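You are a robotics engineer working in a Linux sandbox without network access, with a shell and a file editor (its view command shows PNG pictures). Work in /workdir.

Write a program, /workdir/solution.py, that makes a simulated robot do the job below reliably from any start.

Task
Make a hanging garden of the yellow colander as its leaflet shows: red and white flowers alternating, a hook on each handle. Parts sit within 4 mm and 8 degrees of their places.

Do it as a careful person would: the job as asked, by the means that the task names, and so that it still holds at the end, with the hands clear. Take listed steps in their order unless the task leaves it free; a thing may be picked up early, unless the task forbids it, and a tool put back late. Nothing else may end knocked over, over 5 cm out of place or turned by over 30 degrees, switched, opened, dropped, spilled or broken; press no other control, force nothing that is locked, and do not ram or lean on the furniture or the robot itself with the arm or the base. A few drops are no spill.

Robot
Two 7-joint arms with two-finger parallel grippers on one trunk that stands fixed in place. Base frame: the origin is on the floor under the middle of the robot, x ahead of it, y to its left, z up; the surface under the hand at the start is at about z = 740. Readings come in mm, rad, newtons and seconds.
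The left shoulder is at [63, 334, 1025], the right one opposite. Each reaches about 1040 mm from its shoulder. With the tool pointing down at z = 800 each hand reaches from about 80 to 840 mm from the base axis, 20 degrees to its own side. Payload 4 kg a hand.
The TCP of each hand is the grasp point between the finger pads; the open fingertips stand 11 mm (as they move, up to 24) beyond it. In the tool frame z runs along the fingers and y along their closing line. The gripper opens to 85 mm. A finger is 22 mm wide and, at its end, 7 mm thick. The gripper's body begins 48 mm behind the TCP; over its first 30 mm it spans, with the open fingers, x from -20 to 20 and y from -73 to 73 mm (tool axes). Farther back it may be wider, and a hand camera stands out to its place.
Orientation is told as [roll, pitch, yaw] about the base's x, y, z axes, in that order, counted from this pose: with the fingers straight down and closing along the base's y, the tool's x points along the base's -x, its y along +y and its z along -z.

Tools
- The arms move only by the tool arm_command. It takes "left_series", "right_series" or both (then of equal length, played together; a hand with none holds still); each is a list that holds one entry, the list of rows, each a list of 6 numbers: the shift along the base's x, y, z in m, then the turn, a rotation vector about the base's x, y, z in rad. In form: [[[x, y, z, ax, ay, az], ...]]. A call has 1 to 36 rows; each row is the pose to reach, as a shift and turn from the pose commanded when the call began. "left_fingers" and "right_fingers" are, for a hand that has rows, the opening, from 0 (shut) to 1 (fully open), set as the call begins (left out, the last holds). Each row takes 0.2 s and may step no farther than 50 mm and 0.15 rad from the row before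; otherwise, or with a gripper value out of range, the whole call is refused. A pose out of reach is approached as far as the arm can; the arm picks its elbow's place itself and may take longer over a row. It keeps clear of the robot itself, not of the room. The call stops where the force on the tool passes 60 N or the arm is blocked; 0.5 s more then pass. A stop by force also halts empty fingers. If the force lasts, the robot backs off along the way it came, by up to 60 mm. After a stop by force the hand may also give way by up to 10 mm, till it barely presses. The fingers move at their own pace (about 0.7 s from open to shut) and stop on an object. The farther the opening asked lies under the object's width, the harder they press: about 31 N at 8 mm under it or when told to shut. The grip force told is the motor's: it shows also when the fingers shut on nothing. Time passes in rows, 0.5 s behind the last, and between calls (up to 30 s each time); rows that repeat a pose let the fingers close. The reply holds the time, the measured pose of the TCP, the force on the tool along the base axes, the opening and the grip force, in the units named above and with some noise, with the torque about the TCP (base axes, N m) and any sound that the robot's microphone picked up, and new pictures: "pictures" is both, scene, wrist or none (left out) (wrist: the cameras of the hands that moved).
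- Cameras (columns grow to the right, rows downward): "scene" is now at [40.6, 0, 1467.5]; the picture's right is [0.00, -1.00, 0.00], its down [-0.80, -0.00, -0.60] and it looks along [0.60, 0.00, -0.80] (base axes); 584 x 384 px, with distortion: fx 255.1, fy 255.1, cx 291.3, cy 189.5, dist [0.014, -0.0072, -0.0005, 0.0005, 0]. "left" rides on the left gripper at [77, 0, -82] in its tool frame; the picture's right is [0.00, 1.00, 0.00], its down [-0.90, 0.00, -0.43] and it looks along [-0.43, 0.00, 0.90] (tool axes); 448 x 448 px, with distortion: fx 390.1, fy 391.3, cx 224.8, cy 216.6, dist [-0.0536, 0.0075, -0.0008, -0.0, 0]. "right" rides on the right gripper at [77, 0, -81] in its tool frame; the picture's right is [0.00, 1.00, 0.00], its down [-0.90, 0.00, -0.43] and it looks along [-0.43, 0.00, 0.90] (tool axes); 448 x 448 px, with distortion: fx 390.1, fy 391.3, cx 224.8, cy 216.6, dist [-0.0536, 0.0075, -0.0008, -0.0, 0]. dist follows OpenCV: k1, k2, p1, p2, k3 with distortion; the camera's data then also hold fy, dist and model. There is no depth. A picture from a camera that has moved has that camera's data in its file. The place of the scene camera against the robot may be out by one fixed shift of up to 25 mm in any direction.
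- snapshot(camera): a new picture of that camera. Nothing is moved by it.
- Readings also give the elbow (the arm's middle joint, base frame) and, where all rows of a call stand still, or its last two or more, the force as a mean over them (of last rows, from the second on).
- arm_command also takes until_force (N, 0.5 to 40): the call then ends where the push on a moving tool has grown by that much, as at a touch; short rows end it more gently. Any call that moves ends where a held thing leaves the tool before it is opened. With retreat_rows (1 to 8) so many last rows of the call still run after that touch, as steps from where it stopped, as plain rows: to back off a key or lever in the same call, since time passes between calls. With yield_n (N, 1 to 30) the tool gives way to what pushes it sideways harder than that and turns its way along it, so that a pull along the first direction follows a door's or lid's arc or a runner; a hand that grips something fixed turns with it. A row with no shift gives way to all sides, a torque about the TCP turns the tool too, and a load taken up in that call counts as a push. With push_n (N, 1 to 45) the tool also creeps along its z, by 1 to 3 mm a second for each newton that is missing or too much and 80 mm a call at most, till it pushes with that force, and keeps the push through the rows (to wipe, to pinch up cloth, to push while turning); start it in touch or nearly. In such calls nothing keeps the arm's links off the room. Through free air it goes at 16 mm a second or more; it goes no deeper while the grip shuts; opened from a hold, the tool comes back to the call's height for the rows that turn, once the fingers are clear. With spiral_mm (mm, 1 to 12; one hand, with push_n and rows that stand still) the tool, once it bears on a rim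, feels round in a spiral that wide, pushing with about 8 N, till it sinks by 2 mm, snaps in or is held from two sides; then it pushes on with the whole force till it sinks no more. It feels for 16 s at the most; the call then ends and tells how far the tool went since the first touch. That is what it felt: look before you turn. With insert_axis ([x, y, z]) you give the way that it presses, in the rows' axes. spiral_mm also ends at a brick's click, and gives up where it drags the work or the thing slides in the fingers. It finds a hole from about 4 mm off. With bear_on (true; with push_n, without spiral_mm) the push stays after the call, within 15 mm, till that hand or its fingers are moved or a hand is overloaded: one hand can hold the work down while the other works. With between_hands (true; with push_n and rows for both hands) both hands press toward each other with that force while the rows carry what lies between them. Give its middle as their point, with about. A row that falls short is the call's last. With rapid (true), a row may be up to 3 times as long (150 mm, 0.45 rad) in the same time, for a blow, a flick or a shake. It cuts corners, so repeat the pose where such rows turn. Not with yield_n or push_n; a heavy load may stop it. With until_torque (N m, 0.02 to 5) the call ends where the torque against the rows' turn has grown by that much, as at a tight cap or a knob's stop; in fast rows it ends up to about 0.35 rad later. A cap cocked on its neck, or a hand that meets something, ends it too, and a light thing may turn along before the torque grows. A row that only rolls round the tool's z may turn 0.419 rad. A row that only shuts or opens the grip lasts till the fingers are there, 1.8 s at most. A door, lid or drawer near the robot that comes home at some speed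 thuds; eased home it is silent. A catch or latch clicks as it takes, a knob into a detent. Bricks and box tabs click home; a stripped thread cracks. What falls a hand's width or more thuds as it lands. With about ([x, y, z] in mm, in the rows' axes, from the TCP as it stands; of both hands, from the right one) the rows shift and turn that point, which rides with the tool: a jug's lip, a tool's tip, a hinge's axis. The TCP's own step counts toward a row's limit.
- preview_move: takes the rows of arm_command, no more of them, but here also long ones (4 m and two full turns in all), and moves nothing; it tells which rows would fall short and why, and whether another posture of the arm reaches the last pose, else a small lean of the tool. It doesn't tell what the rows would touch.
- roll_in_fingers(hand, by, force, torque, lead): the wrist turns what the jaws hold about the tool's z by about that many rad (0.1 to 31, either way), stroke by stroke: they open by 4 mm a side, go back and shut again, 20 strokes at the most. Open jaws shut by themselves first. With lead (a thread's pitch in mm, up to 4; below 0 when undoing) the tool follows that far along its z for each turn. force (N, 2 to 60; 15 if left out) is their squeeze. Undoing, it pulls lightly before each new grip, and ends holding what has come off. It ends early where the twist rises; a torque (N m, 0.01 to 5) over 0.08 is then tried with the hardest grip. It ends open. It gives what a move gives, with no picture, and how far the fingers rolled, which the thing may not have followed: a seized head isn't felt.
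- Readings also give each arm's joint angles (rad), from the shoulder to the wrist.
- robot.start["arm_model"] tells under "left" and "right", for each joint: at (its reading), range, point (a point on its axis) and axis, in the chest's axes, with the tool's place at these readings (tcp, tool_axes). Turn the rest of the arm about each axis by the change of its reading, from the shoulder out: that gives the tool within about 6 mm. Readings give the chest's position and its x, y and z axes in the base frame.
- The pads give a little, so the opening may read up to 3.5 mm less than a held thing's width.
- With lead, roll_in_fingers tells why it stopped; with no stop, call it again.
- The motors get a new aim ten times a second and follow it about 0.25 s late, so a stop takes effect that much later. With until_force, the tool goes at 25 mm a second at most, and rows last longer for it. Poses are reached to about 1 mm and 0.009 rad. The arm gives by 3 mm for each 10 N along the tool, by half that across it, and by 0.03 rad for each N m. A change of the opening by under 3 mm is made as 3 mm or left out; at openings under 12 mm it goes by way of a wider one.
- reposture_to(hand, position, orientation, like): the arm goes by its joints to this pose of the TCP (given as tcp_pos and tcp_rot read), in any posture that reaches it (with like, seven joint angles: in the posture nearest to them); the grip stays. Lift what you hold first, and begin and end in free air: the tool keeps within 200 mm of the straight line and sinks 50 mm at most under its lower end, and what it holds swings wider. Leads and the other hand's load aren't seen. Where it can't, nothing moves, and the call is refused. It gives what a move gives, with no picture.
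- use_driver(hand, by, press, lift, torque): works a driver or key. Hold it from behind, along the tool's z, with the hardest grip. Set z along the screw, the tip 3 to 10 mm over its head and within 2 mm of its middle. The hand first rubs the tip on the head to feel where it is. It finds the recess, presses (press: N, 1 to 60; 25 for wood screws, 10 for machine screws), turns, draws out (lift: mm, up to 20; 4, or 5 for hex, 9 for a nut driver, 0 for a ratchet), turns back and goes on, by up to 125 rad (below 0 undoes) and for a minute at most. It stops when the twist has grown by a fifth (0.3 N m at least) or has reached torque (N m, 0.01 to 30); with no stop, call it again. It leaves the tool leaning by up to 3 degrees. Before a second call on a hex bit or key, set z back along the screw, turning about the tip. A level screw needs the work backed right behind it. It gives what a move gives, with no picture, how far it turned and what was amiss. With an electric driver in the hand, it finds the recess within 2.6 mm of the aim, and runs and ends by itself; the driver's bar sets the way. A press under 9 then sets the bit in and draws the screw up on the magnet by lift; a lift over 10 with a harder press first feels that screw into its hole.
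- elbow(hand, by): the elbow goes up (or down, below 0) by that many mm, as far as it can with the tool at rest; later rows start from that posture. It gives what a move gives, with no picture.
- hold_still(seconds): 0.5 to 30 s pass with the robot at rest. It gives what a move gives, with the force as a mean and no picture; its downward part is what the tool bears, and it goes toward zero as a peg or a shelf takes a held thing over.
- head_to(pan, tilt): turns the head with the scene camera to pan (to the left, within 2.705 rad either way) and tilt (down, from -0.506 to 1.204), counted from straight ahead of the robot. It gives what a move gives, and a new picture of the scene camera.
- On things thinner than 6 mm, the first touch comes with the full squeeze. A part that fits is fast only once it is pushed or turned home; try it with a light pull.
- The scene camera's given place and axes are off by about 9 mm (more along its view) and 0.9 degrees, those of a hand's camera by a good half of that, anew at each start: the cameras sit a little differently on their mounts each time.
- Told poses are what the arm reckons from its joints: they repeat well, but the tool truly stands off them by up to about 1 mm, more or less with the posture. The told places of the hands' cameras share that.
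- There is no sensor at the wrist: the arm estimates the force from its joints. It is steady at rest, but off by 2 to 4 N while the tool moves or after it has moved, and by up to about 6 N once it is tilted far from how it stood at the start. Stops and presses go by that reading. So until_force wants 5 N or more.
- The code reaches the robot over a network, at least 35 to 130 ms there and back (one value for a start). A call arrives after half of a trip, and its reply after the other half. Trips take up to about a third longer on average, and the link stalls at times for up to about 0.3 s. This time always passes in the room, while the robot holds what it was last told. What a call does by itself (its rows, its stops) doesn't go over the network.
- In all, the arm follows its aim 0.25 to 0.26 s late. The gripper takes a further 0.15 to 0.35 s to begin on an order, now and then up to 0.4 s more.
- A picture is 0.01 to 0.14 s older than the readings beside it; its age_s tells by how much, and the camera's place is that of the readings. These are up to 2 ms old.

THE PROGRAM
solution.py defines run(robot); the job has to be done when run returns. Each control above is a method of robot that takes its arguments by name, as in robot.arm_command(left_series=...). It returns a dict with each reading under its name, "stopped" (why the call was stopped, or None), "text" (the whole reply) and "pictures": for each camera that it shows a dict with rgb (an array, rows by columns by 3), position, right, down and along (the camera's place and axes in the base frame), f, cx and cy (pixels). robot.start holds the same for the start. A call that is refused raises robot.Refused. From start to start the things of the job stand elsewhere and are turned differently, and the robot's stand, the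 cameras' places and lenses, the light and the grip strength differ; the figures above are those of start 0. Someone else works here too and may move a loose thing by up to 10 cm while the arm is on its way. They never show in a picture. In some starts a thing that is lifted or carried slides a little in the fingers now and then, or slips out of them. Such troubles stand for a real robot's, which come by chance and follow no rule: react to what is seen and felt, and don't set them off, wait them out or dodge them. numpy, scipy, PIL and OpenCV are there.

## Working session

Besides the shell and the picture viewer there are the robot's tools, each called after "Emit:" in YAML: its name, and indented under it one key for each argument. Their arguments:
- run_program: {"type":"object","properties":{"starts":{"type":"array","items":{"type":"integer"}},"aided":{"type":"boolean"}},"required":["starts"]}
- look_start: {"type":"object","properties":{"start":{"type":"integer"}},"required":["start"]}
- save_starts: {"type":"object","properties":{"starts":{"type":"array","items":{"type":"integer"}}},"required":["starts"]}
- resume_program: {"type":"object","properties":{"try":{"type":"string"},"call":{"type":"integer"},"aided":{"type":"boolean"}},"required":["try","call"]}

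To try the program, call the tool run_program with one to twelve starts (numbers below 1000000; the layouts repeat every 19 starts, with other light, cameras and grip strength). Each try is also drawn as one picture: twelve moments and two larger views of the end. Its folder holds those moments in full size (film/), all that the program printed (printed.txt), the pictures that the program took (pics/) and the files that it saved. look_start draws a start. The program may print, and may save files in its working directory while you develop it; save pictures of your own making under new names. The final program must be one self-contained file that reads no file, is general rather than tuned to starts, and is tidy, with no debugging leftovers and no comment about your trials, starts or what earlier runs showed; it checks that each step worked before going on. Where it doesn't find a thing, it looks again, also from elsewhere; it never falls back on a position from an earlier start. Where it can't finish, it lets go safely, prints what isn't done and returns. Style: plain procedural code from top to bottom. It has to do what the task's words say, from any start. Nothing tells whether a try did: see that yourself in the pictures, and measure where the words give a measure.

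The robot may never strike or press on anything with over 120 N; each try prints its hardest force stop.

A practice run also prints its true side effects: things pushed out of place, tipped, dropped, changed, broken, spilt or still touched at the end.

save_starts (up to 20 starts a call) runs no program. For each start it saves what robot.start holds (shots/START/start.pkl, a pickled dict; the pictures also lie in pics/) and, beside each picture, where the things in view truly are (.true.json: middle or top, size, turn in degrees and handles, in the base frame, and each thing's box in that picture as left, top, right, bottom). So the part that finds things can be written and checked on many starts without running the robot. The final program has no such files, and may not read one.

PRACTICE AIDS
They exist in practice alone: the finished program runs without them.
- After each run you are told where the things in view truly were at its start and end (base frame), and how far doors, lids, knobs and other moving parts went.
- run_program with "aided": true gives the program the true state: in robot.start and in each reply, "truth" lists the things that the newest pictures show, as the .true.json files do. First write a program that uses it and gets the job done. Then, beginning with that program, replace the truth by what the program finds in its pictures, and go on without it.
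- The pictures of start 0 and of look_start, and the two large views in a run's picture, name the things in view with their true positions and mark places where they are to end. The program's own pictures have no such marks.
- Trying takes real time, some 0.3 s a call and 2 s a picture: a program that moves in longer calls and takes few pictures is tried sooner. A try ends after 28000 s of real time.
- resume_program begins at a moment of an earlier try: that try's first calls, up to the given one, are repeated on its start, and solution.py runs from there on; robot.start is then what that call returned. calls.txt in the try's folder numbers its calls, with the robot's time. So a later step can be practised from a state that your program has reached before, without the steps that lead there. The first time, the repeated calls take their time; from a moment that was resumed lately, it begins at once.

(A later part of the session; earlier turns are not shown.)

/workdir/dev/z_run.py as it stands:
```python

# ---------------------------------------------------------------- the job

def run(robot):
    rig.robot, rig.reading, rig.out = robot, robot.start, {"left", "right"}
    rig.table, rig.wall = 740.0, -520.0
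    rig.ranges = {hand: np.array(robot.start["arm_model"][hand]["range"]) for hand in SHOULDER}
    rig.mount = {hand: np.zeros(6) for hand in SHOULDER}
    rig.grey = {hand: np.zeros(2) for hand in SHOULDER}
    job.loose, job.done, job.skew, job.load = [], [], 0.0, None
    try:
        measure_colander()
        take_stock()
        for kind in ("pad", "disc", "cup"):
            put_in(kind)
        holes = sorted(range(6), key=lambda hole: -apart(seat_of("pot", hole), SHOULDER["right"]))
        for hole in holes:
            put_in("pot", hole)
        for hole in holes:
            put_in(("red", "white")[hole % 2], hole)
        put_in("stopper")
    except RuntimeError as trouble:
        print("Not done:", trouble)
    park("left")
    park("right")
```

View /tmp/m.png

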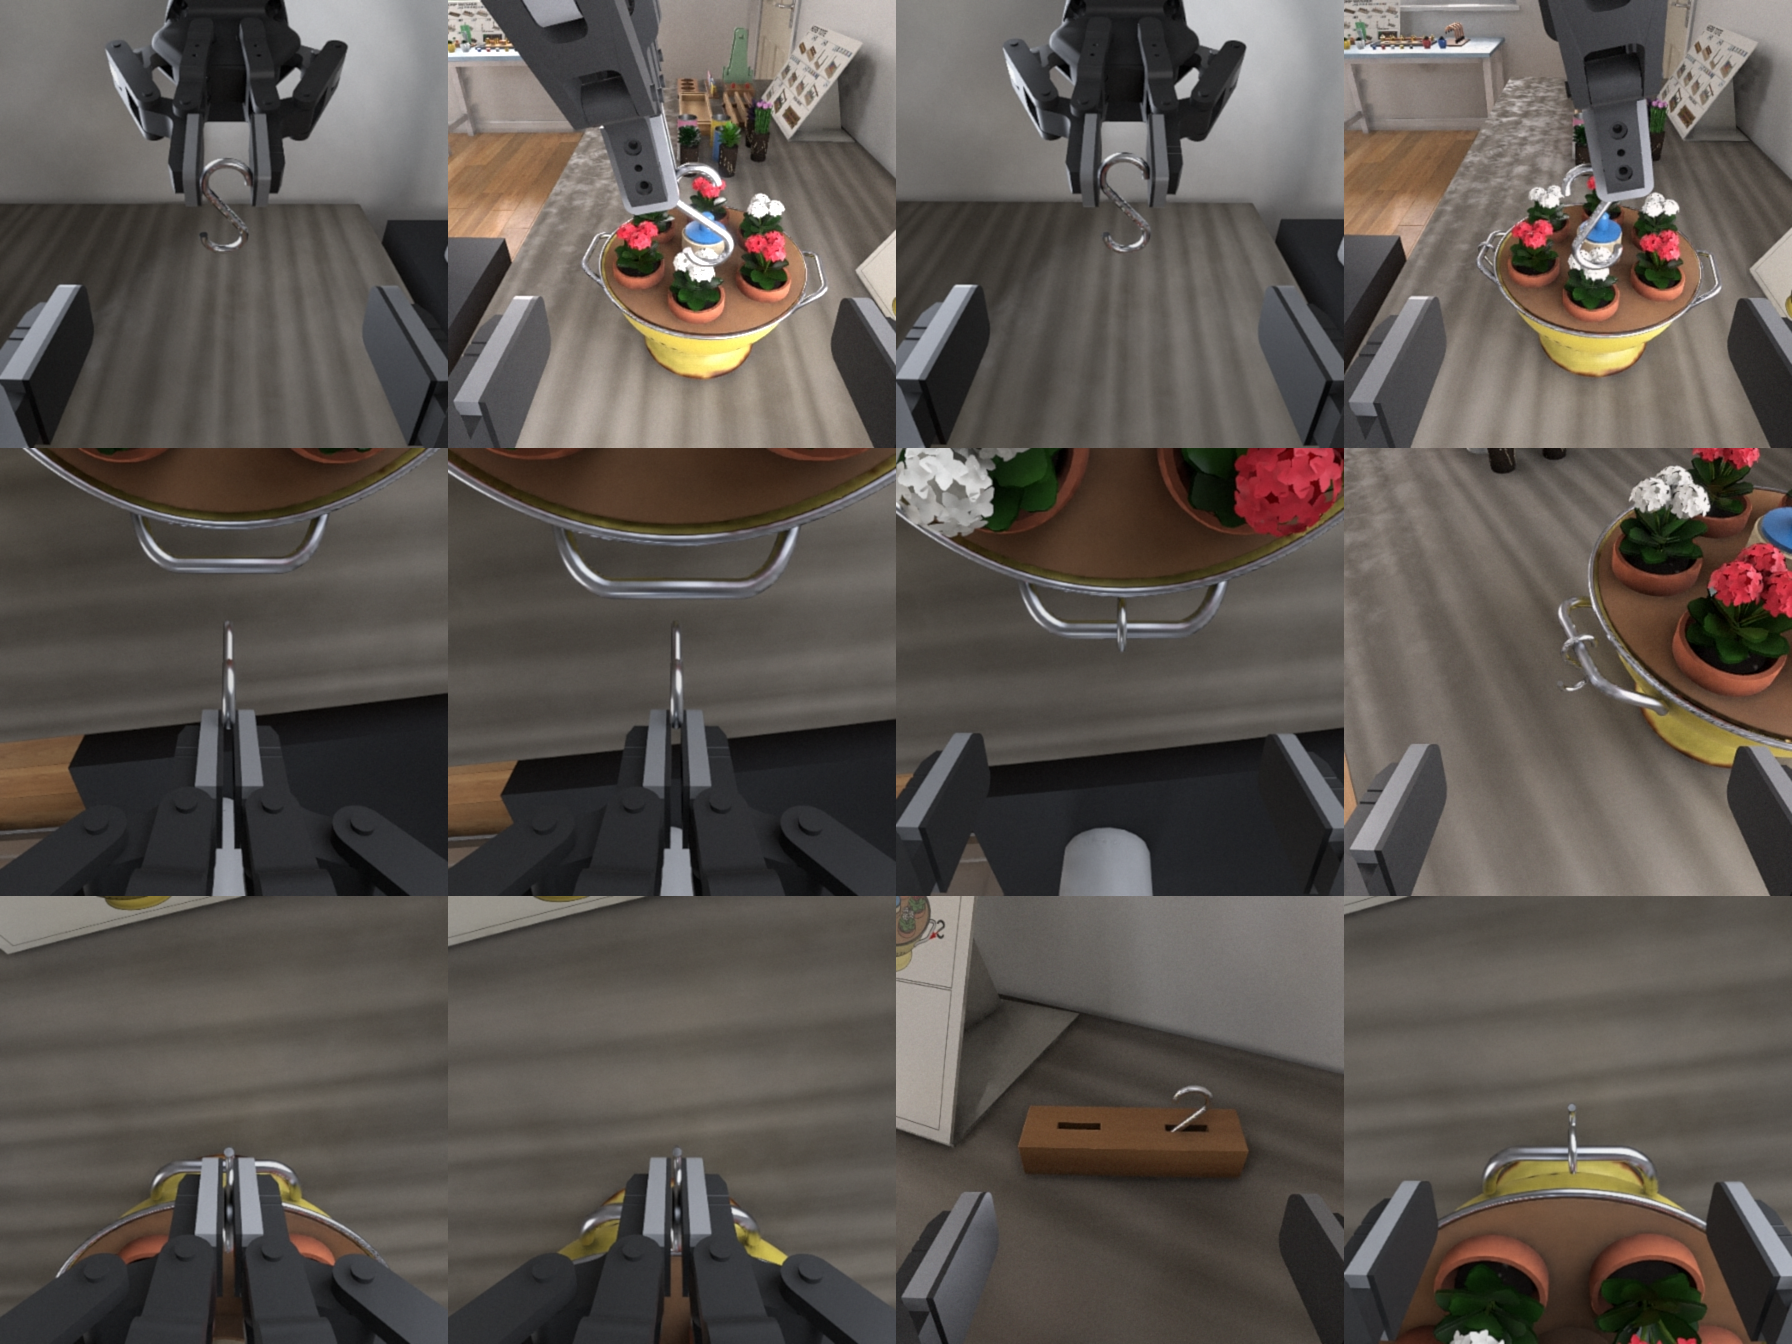

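```bash
cd /workdir; ls; wc -l dev/*.py; cat build.sh bx.sh; cat dev/a_motion.py
```

```text
__pycache__
ba1.pkl
ba1.py
ba2.pkl
ba2.py
build.sh
bx.sh
cache.pkl
dev
ends.pkl
exp
fall.py
fallen.pkl
geo.py
hk.py
ld.py
lf.pkl
lg.py
me.py
me2.py
me3.py
mkres.py
mont.py
old
pics
res.pkl
rs.py
runs
shots
shown.pkl
solution.py
start0
sv.py
t1.py
t2.py
t3.py
t4.py
t5.py
t6.py
t7.py
t8.py
t9.py
tf.py
tf2.py
th.py
tk.py
tr.py
ts.py
tw.py
v
wall.pkl
world.pkl
  226 dev/a_motion.py
  143 dev/b_camera.py
  131 dev/c_colander.py
  146 dev/d_parts.py
  249 dev/e_plan.py
  262 dev/f_job.py
  309 dev/g_hooks.py
   40 dev/rec.py
   25 dev/z_run.py
 1531 total
#!/bin/bash
cd /workdir/dev
if [ "$1" = final ]; then cat [a-n]_*.py z_run.py | grep -v '#DEV' > ../solution.py; else cat [a-n]_*.py z_run.py rec.py > ../solution.py; fi
cd ..; python -m py_compile solution.py; wc -l solution.py
#!/bin/bash
cd /workdir/dev; cat [a-n]_*.py ../exp/$1.py rec.py > ../solution.py; cd ..; python -m py_compile solution.py
"""Build the hanging garden in the yellow colander, in the order of its leaflet.

Lengths are in mm and angles in rad, in the robot's base frame. A hand's attitude is a heading (the
side that its camera is on) and a lean (how far the fingers point that way instead of straight
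down), so the closing line is always level.
"""
from types import SimpleNamespace

import cv2
import numpy as np
from scipy import ndimage
from scipy.optimize import least_squares
from scipy.spatial import cKDTree
from scipy.spatial.transform import Rotation

UP = np.array([0.0, 0.0, 1.0])
SHOULDER = {"left": np.array([60.0, 330.0, 1025.0]), "right": np.array([60.0, -330.0, 1025.0])}
OTHER = {"left": "right", "right": "left"}
UPPER_ARM, FOREARM, WRIST_BACK = 420.8, 314.4, 309.5
MIN_REACH, MAX_REACH = 280.0, 724.0
OFF_THE_WALL = 160.0  # The wrist keeps this far from the wall on the right, which carries a rail of pegs.
CAMERA_AT = np.array([77.0, 0.0, -82.0])
CAMERA_ALONG = np.array([-0.43, 0.0, 0.903])
LOOK_DOWN = 0.44

rig = SimpleNamespace()
job = SimpleNamespace()


# ---------------------------------------------------------------- moving the arms

def wrap(angle, period=2 * np.pi):
    return (angle + period / 2) % period - period / 2


def level(angle):
    return np.array([np.cos(angle), np.sin(angle), 0.0])


def bearing(vector):
    return np.arctan2(vector[1], vector[0])


def turn(angle):
    return np.array([level(angle), level(angle + np.pi / 2), UP]).T


def apart(a, b):
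    return np.hypot(a[0] - b[0], a[1] - b[1])


def tool_axes(heading, lean):
    ahead = level(heading)
    return np.array([ahead * np.cos(lean) + UP * np.sin(lean), level(heading - np.pi / 2),
                     ahead * np.sin(lean) - UP * np.cos(lean)]).T


def attitude_of(axes):
    return np.arctan2(axes[0, 1], -axes[1, 1]), np.arctan2(axes[2, 0], -axes[2, 2])


def outward(hand, point):
    return bearing(np.asarray(point)[:2] - SHOULDER[hand][:2])


def unwound(hand, point, heading):
    """The heading that the wrist reaches without turning the camera past the shoulder."""
    return outward(hand, point) + wrap(heading - outward(hand, point))


def tool_frame(hand):
    axes = Rotation.from_euler("xyz", rig.reading[hand + "_tcp_rot"]).as_matrix() @ np.diag([-1.0, 1.0, -1.0])
    return np.array(rig.reading[hand + "_tcp_pos"], float), axes


def tool_pose(hand):
    pos, axes = tool_frame(hand)
    heading, lean = attitude_of(axes)
    return pos, unwound(hand, pos, heading), lean


def wrist_from_shoulder(hand, pos, heading, lean):
    return pos - WRIST_BACK * tool_axes(heading, lean)[:, 2] - SHOULDER[hand]


def within_reach(hand, pos, heading, lean):
    """The point itself, or the nearest one at that height that the arm reaches clear of the wall."""
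    wrist = wrist_from_shoulder(hand, pos, heading, lean)
    inward = (0.0, max(0.0, rig.wall + OFF_THE_WALL - wrist[1] - SHOULDER[hand][1]), 0.0)
    pos, wrist = pos + inward, wrist + inward
    limits = np.sqrt(np.maximum(np.array([MIN_REACH, MAX_REACH]) ** 2 - wrist[2] ** 2, 1.0))
    return pos + np.append(wrist[:2], 0.0) * (np.clip(1.0, *limits / np.hypot(*wrist[:2])) - 1)


def elbow_up(hand, pos, heading, lean):
    """Joint angles for a pose with the elbow right above the line from shoulder to wrist."""
    wrist = wrist_from_shoulder(hand, pos, heading, lean)
    span = np.linalg.norm(wrist)
    bend = np.arccos(np.clip((span ** 2 - UPPER_ARM ** 2 - FOREARM ** 2) / (2 * UPPER_ARM * FOREARM), -1, 1))
    slant = np.arccos(wrist[2] / span) - np.arctan2(FOREARM * np.sin(bend), UPPER_ARM + FOREARM * np.cos(bend))
    forearm = Rotation.from_euler("ZY", [bearing(wrist), slant + bend]).as_matrix()
    tool = forearm.T @ tool_axes(heading, lean) @ turn(np.pi)
    roll = bearing(tool[:, 2])
    if abs(roll) > np.pi / 2 + 0.8 * np.hypot(*tool[:2, 2]):
        roll = wrap(roll, np.pi)
    tool = turn(-roll) @ tool
    side = np.sign(SHOULDER[hand][1])
    return np.array([-side * bearing(wrist), slant, 0.0, bend, side * roll, np.arctan2(tool[0, 2], tool[2, 2]),
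                     side * np.arctan2(tool[1, 0], tool[1, 1])])


def command(hand, rows, opening=None, **options):
    options[hand + "_series"] = [np.array(rows, float).tolist()]
    if opening is not None:
        options[hand + "_fingers"] = float(np.clip(opening / 85, 0, 1))
    rig.reading = rig.robot.arm_command(**options)
    return rig.reading["stopped"]


def move(hand, pos, heading=None, lean=None, opening=None, step=36.0, settle=1, **options):
    """Go straight to a pose. Returns why the move was stopped, or None."""
    pos0, heading0, lean0 = tool_pose(hand)
    pos = np.asarray(pos, float)
    heading = heading0 if heading is None else unwound(hand, pos, heading)
    lean = lean0 if lean is None else lean
    angle = np.hypot(heading - heading0, lean - lean0)
    count = int(max(1, np.ceil(np.linalg.norm(pos - pos0) / step), np.ceil(angle / 0.11)))
    shares = list(np.arange(1, count + 1) / count) + [1.0] * settle
    for first in range(0, len(shares), 24):
        here, axes = tool_frame(hand)
        rows = []
        for share in shares[first:first + 24]:
            attitude = heading0 + (heading - heading0) * share, lean0 + (lean - lean0) * share
            point = within_reach(hand, pos0 + (pos - pos0) * share, *attitude) if share < 1 else pos
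            rows.append([*(point - here) / 1000, *Rotation.from_matrix(tool_axes(*attitude) @ axes.T).as_rotvec()])
        if command(hand, rows, opening, **options):
            break
    return rig.reading["stopped"]


def move_exactly(hand, pos, heading, lean, **options):
    stopped = move(hand, pos, heading, lean, **options)
    for _ in range(2):
        if not stopped and np.linalg.norm(tool_frame(hand)[0] - pos) > 0.7:
            stopped = move(hand, pos, heading, lean)
    return stopped


def set_fingers(hand, opening):
    """Ask for an opening, and return what it is once the fingers have come to rest."""
    command(hand, np.zeros((5, 6)), opening)
    for _ in range(4):
        before = rig.reading[hand + "_opening"]
        command(hand, np.zeros((1, 6)))
        if abs(rig.reading[hand + "_opening"] - before) < 0.8:
            break
    return rig.reading[hand + "_opening"]


def rise(hand, height, **options):
    pos, heading, lean = tool_pose(hand)
    if pos[2] < height - 2:
        return move(hand, within_reach(hand, np.array([pos[0], pos[1], height]), heading, lean), **options)
    return None


def back_off(hand, distance):
    pos, axes = tool_frame(hand)
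    move(hand, within_reach(hand, pos - distance * axes[:, 2], *attitude_of(axes)), step=15)


def swing(hand, pos, heading, lean):
    """Cross free air by the joints, which keeps the elbow up, in short legs, which keep the way straight."""
    start, goal = np.hstack(tool_pose(hand)), np.hstack([pos, unwound(hand, pos, heading), lean])
    stops = [start, goal]
    if abs(goal - start)[3] > 0.5:
        stops[1:1] = [np.append(stop[:4], np.clip(stop[4], -0.1, 0.4)) for stop in stops if not -0.5 < stop[4] < 0.95]
    for leg in np.vstack([np.linspace(a, b, int(max(np.linalg.norm((b - a)[:3]) / 300, *abs(b - a)[3:] / (2.2, 0.9))) + 2)[1:]
                          for a, b in zip(stops, stops[1:])]):
        pose = within_reach(hand, leg[:3], *leg[3:]), *leg[3:]
        try:
            rig.reading = rig.robot.reposture_to(hand=hand, position=pose[0].tolist(), like=elbow_up(hand, *pose).tolist(),
                                                 orientation=[0.0, float(leg[4]), float(wrap(leg[3] + np.pi))])
        except rig.robot.Refused:
            log('REFUSED', hand, pose, rig.reading[hand + "_joint angles"], elbow_up(hand, *pose), __import__('sys').exc_info()[1])  #DEV
            move(hand, *pose)
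        if rig.reading["stopped"]:
            return rig.reading["stopped"]
    return None


def travel(hand, pos, heading, lean, height):
    """Go up to a safe height and across to above a point."""
    goal = within_reach(hand, np.array([pos[0], pos[1], max(height, pos[2])]), heading, lean)
    return rise(hand, height, settle=0) or swing(hand, goal, heading, lean)


def reaches(hand, pos, heading, lean):
    wrist = wrist_from_shoulder(hand, pos, heading, lean)
    if not MIN_REACH <= np.linalg.norm(wrist) <= MAX_REACH or wrist[1] + SHOULDER[hand][1] < rig.wall + OFF_THE_WALL:
        return False
    angles = elbow_up(hand, pos, heading, lean)
    return (angles > rig.ranges[hand][:, 0] + 0.06).all() and (angles < rig.ranges[hand][:, 1] - 0.06).all()


def park(hand):
    if hand in rig.out:
        travel(hand, np.array([400.0, np.sign(SHOULDER[hand][1]) * 380.0, 1100.0]), 0.0, 0.0, rig.table + 300)
        rig.out.remove(hand)


def take_turn(hand):
    """Clear the table for one hand."""
    park(OTHER[hand])
    rig.out.add(hand)


def view(hand, target, distance, spin=0.0, lean=LOOK_DOWN):
    """Take a picture of a point from above with an empty hand."""
    take_turn(hand)
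    heading = outward(hand, target) + spin
    pos = target - tool_axes(heading, lean) @ (CAMERA_AT + CAMERA_ALONG * distance)
    pos = within_reach(hand, pos, heading, lean)
    if travel(hand, pos, heading, lean, rig.table + 270) or (pos[2] < rig.table + 270 and move(hand, pos, heading, lean)):
        raise RuntimeError("the %s arm was stopped on its way" % hand)
    return snapshot(hand)
```

```bash
cd /workdir; cat dev/b_camera.py dev/c_colander.py
```

```text
# ---------------------------------------------------------------- cameras

def camera_of(picture, mount):
    """A picture with its camera's place, corrected by the measured error of the mount."""
    axes = Rotation.from_matrix(np.array([picture["right"], picture["down"], picture["along"]]).T).as_matrix()
    lens = np.array([[picture["f"], 0, picture["cx"]], [0, picture["fy"], picture["cy"]], [0, 0, 1.0]])
    return SimpleNamespace(at=picture["position"] + axes @ mount[:3], lens=lens, picture=picture,
                           axes=axes @ Rotation.from_rotvec(mount[3:]).as_matrix(),
                           dist=np.array(picture["dist"], float), rgb=picture["rgb"])


def snapshot(hand):
    return develop(rig.robot.snapshot(camera=hand)["pictures"][hand], hand)


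def develop(picture, hand):
    """A hand camera's picture with its brightness, its tint against the table's grey, and its edges."""
    cam = camera_of(picture, rig.mount[hand])
    cam.hand = hand
    smooth = cv2.GaussianBlur(cam.rgb.astype(np.float32), (0, 0), 1.0) + 8
    cam.bright = smooth.mean(2)
    cam.tint = (np.log(smooth[..., [0, 2]] / smooth[..., [1]]) - rig.grey[hand]).astype(np.float32)
    dx, dy = (cv2.Sobel(np.sqrt(smooth), -1, *order) * 100 for order in ((1, 0), (0, 1)))
    on_edge = cv2.Canny(dx.astype(np.int16), dy.astype(np.int16), 110, 170, L2gradient=True) > 0
    doubled = on_edge * np.minimum(np.hypot(dx, dy).max(2) / 300, 1) * np.exp(1j * np.angle(((dx + 1j * dy) ** 2).sum(2)))
    cam.edges = np.dstack([doubled.real, doubled.imag]).astype(np.float32)
    return cam


def project(cam, points):
    local = (np.asarray(points, float) - cam.at) @ cam.axes
    x, y = np.moveaxis(np.clip(local[..., :2] / np.maximum(local[..., 2:], 1.0), -1.6, 1.6), -1, 0)
    k1, k2, p1, p2, k3 = cam.dist
    r2 = x * x + y * y
    gain = 1 + r2 * (k1 + r2 * (k2 + r2 * k3))
    bent = np.stack([x * gain + 2 * p1 * x * y + p2 * (r2 + 2 * x * x),
                     y * gain + 2 * p2 * x * y + p1 * (r2 + 2 * y * y)], -1)
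    return bent * np.diag(cam.lens)[:2] + cam.lens[:2, 2]


def unproject(cam, pixels, height):
    """Where the rays of pixels reach a height."""
    flat = cv2.undistortPoints(np.asarray(pixels, float).reshape(-1, 1, 2), cam.lens, cam.dist).reshape(-1, 2)
    rays = np.c_[flat, np.ones(len(flat))] @ cam.axes.T
    return cam.at + rays * ((height - cam.at[2]) / np.minimum(rays[:, 2], -0.05))[:, None]


def sample(image, pixels):
    count = pixels.size // 2
    grid = np.resize(pixels.astype(np.float32), (count // 1024 + 1, 1024, 2))
    values = cv2.remap(image.astype(np.float32), grid, None, cv2.INTER_LINEAR, borderMode=cv2.BORDER_CONSTANT)
    return values.reshape(grid.size // 2, -1)[:count].reshape(pixels.shape[:-1] + image.shape[2:])


def blobs(mask, least=1):
    """Masks of the connected parts of a mask, the largest first."""
    count, labels, stats, _ = cv2.connectedComponentsWithStats(mask.astype(np.uint8))
    order = sorted(range(1, count), key=lambda i: -stats[i, 4])
    return [labels == i for i in order if stats[i, 4] >= least]


def middle_of(mask):
    return np.argwhere(mask).mean(0)[::-1]


def ring(radius, height, centre=(0.0, 0.0), count=24):
    angles = np.arange(count) * 2 * np.pi / count
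    return np.c_[centre[0] + radius * np.cos(angles), centre[1] + radius * np.sin(angles), np.full(count, height)]


def lines(corners, count=12):
    return np.array([np.linspace(a, b, count + 2)[1:-1] for a, b in zip(corners, corners[1:])])


def lattice(*ranges):
    return np.stack(np.meshgrid(*ranges, indexing="ij"), -1).reshape(-1, len(ranges))


def posed(curves, places, turns):
    """Copies of some curves at several places, each turned by its rotation vector."""
    turned = curves.reshape(-1, 3) @ Rotation.from_rotvec(turns).as_matrix().transpose(0, 2, 1)
    return (turned + places[:, None]).reshape((-1,) + curves.shape)


def agreement(cam, curves, slack):
    """For each set of curves, the share that runs along edges of the picture, give or take some mm."""
    pixels = project(cam, curves)
    blur = max(0.8, slack * cam.lens[0, 0] / np.linalg.norm(curves.reshape(-1, 3).mean(0) - cam.at))
    field = cv2.GaussianBlur(cam.edges, (0, 0), blur) * blur * 2.3
    field /= np.maximum(1, np.linalg.norm(field, axis=2, keepdims=True))
    dx, dy = np.moveaxis(np.gradient(pixels, axis=-2), -1, 0)
    seen = sample(field, pixels)
    return ((seen[..., 0] * (dy * dy - dx * dx) - seen[..., 1] * 2 * dx * dy) / (dx * dx + dy * dy + 1e-9)).mean((-1, -2))


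def mark_wires(cam, behind=None):
    """Mark what differs from a picture of the background, or else from its own surroundings."""
    behind = cv2.medianBlur(cam.rgb, 23) if behind is None else behind.rgb
    ratio = (cv2.GaussianBlur(cam.rgb, (0, 0), 0.8) + 20.0) / (cv2.GaussianBlur(behind, (0, 0), 0.8) + 20.0)
    cam.wires = np.clip(np.linalg.norm(np.log(ratio), axis=2) / 0.2 - 0.3, 0, 1).astype(np.float32)
    return cam


def wire_agreement(cam, curves, slack):
    """For each set of curves, how well they follow a marked wire that is free on both its sides."""
    scale = cam.lens[0, 0] / np.linalg.norm(curves.reshape(-1, 3).mean(0) - cam.at)
    field, pixels = cv2.GaussianBlur(cam.wires, (0, 0), max(slack, 0.7) * scale), project(cam, curves)
    across = np.gradient(pixels, axis=-2)[..., ::-1] * (1, -1)
    across *= (3.4 + slack) * scale / (np.linalg.norm(across, axis=-1, keepdims=True) + 1e-9)
    return (sample(field, pixels) - (sample(field, pixels + across) + sample(field, pixels - across)) / 2).mean((-1, -2))


def fit_edges(cams, curves_at, start, steps, slack, measure=agreement):
    """Search ever finer grids of parameters for the curves that lie best on the pictures' edges."""
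    best, offsets = np.array(start, float), lattice(*[np.arange(-2, 3)] * len(start)) * steps
    while True:
        scores = np.mean([measure(cam, curves_at(best + offsets), max(slack, 0.45)) for cam in cams], 0)
        best = best + offsets[scores.argmax()]
        if slack < 0.15:
            return best, scores.max()
        offsets, slack = offsets * 0.55, slack * 0.55


def fit_pose(cam, curves, place, axes, pivot, freedoms, slack, measure=agreement):
    """Fit a thing's pose by steps along some freedoms, each a shift and a turn about a pivot."""
    def poses_at(steps):
        motion = steps @ np.array(freedoms)
        turns = Rotation.from_rotvec(motion[:, 3:])
        return pivot + turns.apply(place - pivot) + motion[:, :3], (turns * Rotation.from_matrix(axes)).as_rotvec()

    steps, score = fit_edges([cam], lambda p: posed(curves, *poses_at(p)), np.zeros(len(freedoms)), 1, slack, measure)
    places, turns = poses_at(steps[None])
    return places[0], Rotation.from_rotvec(turns[0]).as_matrix(), score


def shift(vector):
    return np.append(vector, np.zeros(3))


def twist(vector):
    return np.append(np.zeros(3), vector)

# ---------------------------------------------------------------- the colander, and the hand cameras' mounts

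RIM = np.vstack([ring(121.2, 130.8, count=96), ring(118.1, 129.3, count=96)]).reshape(8, 24, 3)


def drain_holes():
    """The holes of the colander, with x along its handles and z from the table."""
    half = [(72.2, 6.5, 51.4), (75.3, 17.6, 55.7), (81.8, 6.4, 60.5), (81.7, 23.9, 63.8), (88.3, 12.7, 68.8),
            (89.9, 23.9, 74.0), (95.3, 6.4, 77.8), (97.3, 17.6, 83.5), (101.6, 6.5, 89.3)]
    cluster = np.array([(89.2, 0.0, 68.8)] + [(x, side * y, z) for x, y, z in half for side in (1, -1)])
    bottom = ([np.zeros(3)] + [12.8 * level(k * np.pi / 3) for k in range(6)]
              + [25.3 * level(0.254 + k * np.pi / 6) for k in range(12)])
    return np.vstack([np.array(bottom) + 29.6 * UP] + [cluster @ turn(0.147 + k * np.pi / 3).T for k in range(6)])


def dark_dots(cam):
    bright = cv2.GaussianBlur(cam.rgb[..., :2].astype(np.float32).mean(2), (0, 0), 0.8)
    around = cv2.morphologyEx(bright, cv2.MORPH_CLOSE, cv2.getStructuringElement(cv2.MORPH_ELLIPSE, (19, 19)))
    depth = (around - bright) / np.maximum(around, 50)
    count, labels, stats, _ = cv2.connectedComponentsWithStats(((depth > 0.18) & (around > 70)).astype(np.uint8))
    dots = [i for i in range(1, count) if 4 <= stats[i, 4] <= 220 and max(stats[i, 2:4]) <= 18
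            and stats[i, 4] > 0.45 * stats[i, 2] * stats[i, 3]]
    return np.array(ndimage.center_of_mass(np.clip(depth - 0.12, 0, 0.25), labels, dots)).reshape(-1, 2)[:, ::-1]


def vote_for_colander(cam, dots, holes, heights):
    """The place and yaw at which most drain holes fall on dark dots."""
    best, cell = (0, None), 2.5
    for foot in rig.table + np.array(heights):
        seen = np.array([unproject(cam, dots, foot + z)[:, :2] for z in holes[:, 2]])
        for yaw in np.arange(0, np.pi / 3, 0.03):
            origins = (seen - (holes @ turn(yaw).T)[:, None, :2]).reshape(-1, 2)
            corner = np.median(seen[0], axis=0) - 40 * cell
            cells = np.clip((origins - corner) // cell, -4, 83).astype(int) + 4
            votes = np.bincount(cells @ [88, 1], minlength=88 * 88).reshape(88, 88)[1:-1, 1:-1]
            votes = cv2.GaussianBlur(votes.astype(np.float32), (0, 0), 0.8)
            if votes.max() > best[0]:
                peak = corner + (np.array(np.unravel_index(votes.argmax(), votes.shape)) - 2.5) * cell
                best = (votes.max(), np.array([*peak, foot, 0.0, 0.0, yaw]))
    return best[1]


def spot_colander():
    """Rough place of the largest yellow thing in the head camera."""
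    for pan, tilt in ((0.0, 0.95), (0.4, 0.85), (-0.4, 0.85)):
        cam = camera_of(rig.robot.head_to(pan=pan, tilt=tilt)["pictures"]["scene"], np.zeros(6))
        red, green, blue = np.moveaxis(cam.rgb.astype(float), -1, 0)
        yellow = (green > 1.35 * blue + 12) & (green > 0.78 * red) & (red > 0.85 * green)
        for blob in blobs(yellow, least=800)[:1]:
            return unproject(cam, [middle_of(blob)], rig.table + 105)[0] - 105 * UP
    raise RuntimeError("the colander was not found")


def match_holes(cam, dots, pose):
    """Pair drain holes with dark dots, from a rough pose of the colander on."""
    def pixels_at(p):
        return project(cam, drain_holes() @ Rotation.from_euler("xyz", p[3:]).as_matrix().T + p[:3])

    for limit in (7.0, 4.0, 2.5, 1.5):
        gaps, closest = cKDTree(dots).query(pixels_at(pose))
        good = gaps < limit
        if good.sum() >= 8:
            pose = least_squares(lambda p: (pixels_at(p)[good] - dots[closest[good]]).ravel(), pose,
                                 loss="soft_l1", x_scale="jac").x
    return drain_holes()[good], dots[closest[good]], pose


def fit_drain_holes(cams, mount, known=None):
    """The colander's place and yaw from its holes, or None. With no pose known, the camera's mount is fitted too."""
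    free, pairs, start = known is None, [], None
    for cam in cams:
        dots = dark_dots(cam)
        if len(dots) < (50 if free else 10):
            continue
        pose = vote_for_colander(cam, dots, drain_holes(), np.arange(-24, 25, 8) if free else [0])
        pose[5] = pose[5] if start is None else start[3] + wrap(pose[5] - start[3], np.pi / 3)
        holes, seen, fitted = max((match_holes(cam, dots, rough) for rough in ([pose] if free else [known, pose])),
                                  key=lambda match: len(match[0]))
        if len(holes) >= max(50 if free else 10, 0.4 * len(dots)):
            pairs.append((cam.picture, holes, seen))
            start = (pose if free else fitted)[[0, 1, 2, 5]] if start is None else start
    if len(pairs) < (4 if free else 1):
        return None

    def misses(p):
        return np.concatenate([(project(camera_of(picture, p[4:] if free else mount), points @ turn(p[3]).T + p[:3]) - dots).ravel()
                               for picture, points, dots in pairs] + [[0 if free else 2 * (p[2] - rig.table)]])

    fit = least_squares(misses, np.append(start, mount) if free else start, x_scale="jac")
    return (fit.x[:3], fit.x[3], fit.x[4:]) if fit.fun.std() < 1.5 else None


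def calibrate(hand):
    """Measure a hand camera's mount and grey on the colander. Returns the colander's place, yaw and pictures."""
    for _ in range(4):
        park("left")
        park("right")
        middle = spot_colander() + 30 * UP
        side = np.sign(SHOULDER[hand][1])
        cams = [view(hand, middle, distance, side * spin, lean) for distance, spin, lean in
                ((400, 0, 0.44), (290, -1.4, 0.44), (270, -0.5, 0.05), (290, 0, 0.8), (270, 0.6, 0.1), (290, 1.5, 0.44))]
        fit = fit_drain_holes(cams, np.zeros(6))
        if fit:
            colours = np.vstack([cam.rgb[:290:4, ::4].reshape(-1, 3) for cam in cams]) + 8.0
            tints = np.log(colours[:, [0, 2]] / colours[:, [1]])
            rig.grey[hand] = np.median(tints[(np.abs(tints).max(1) < 0.35) & (colours.max(1) < 230)], 0)
            rig.mount[hand] = fit[2]
            return fit[0], fit[1], [develop(cam.picture, hand) for cam in cams]
    raise RuntimeError("the colander could not be measured")


def handle_edges():
    """Both edges of the bar and the legs of each handle, as seen from above."""
    curves = []
    for leg in ([(140.4, 24), (139, 29.5), (135.5, 34), (130, 38), (124, 40.3), (119, 41.7)],
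                [(132.8, 23), (132, 25.5), (130.2, 28), (126.5, 31.3), (123, 33.3), (120, 34.7)]):
        bend = np.c_[lines(np.array(leg), 5).reshape(-1, 2)[:24], np.full(24, 126.0)]
        curves += [bend, bend * (1, -1, 1), lines(bend[:1] * [(1, 1, 1), (1, -1, 1)], 24)[0]]
    return np.vstack([curves, curves @ turn(np.pi).T])


def measure_colander():
    """Calibrate both hands, and find the table's height and the colander with its handles."""
    first = calibrate("right")[0]
    place, yaw, cams = calibrate("left")
    rig.table = (first[2] + place[2]) / 2
    poses = np.array([(*place[:2], yaw + k * np.pi / 3) for k in range(3)])
    scores = sum(agreement(cam, standing(handle_edges(), poses, rig.table), 1.5) for cam in cams)
    job.at, job.yaw = np.array([*place[:2], rig.table]), poses[scores.argmax(), 2]
    log('colander', job.at, np.degrees(job.yaw), scores)  #DEV
```

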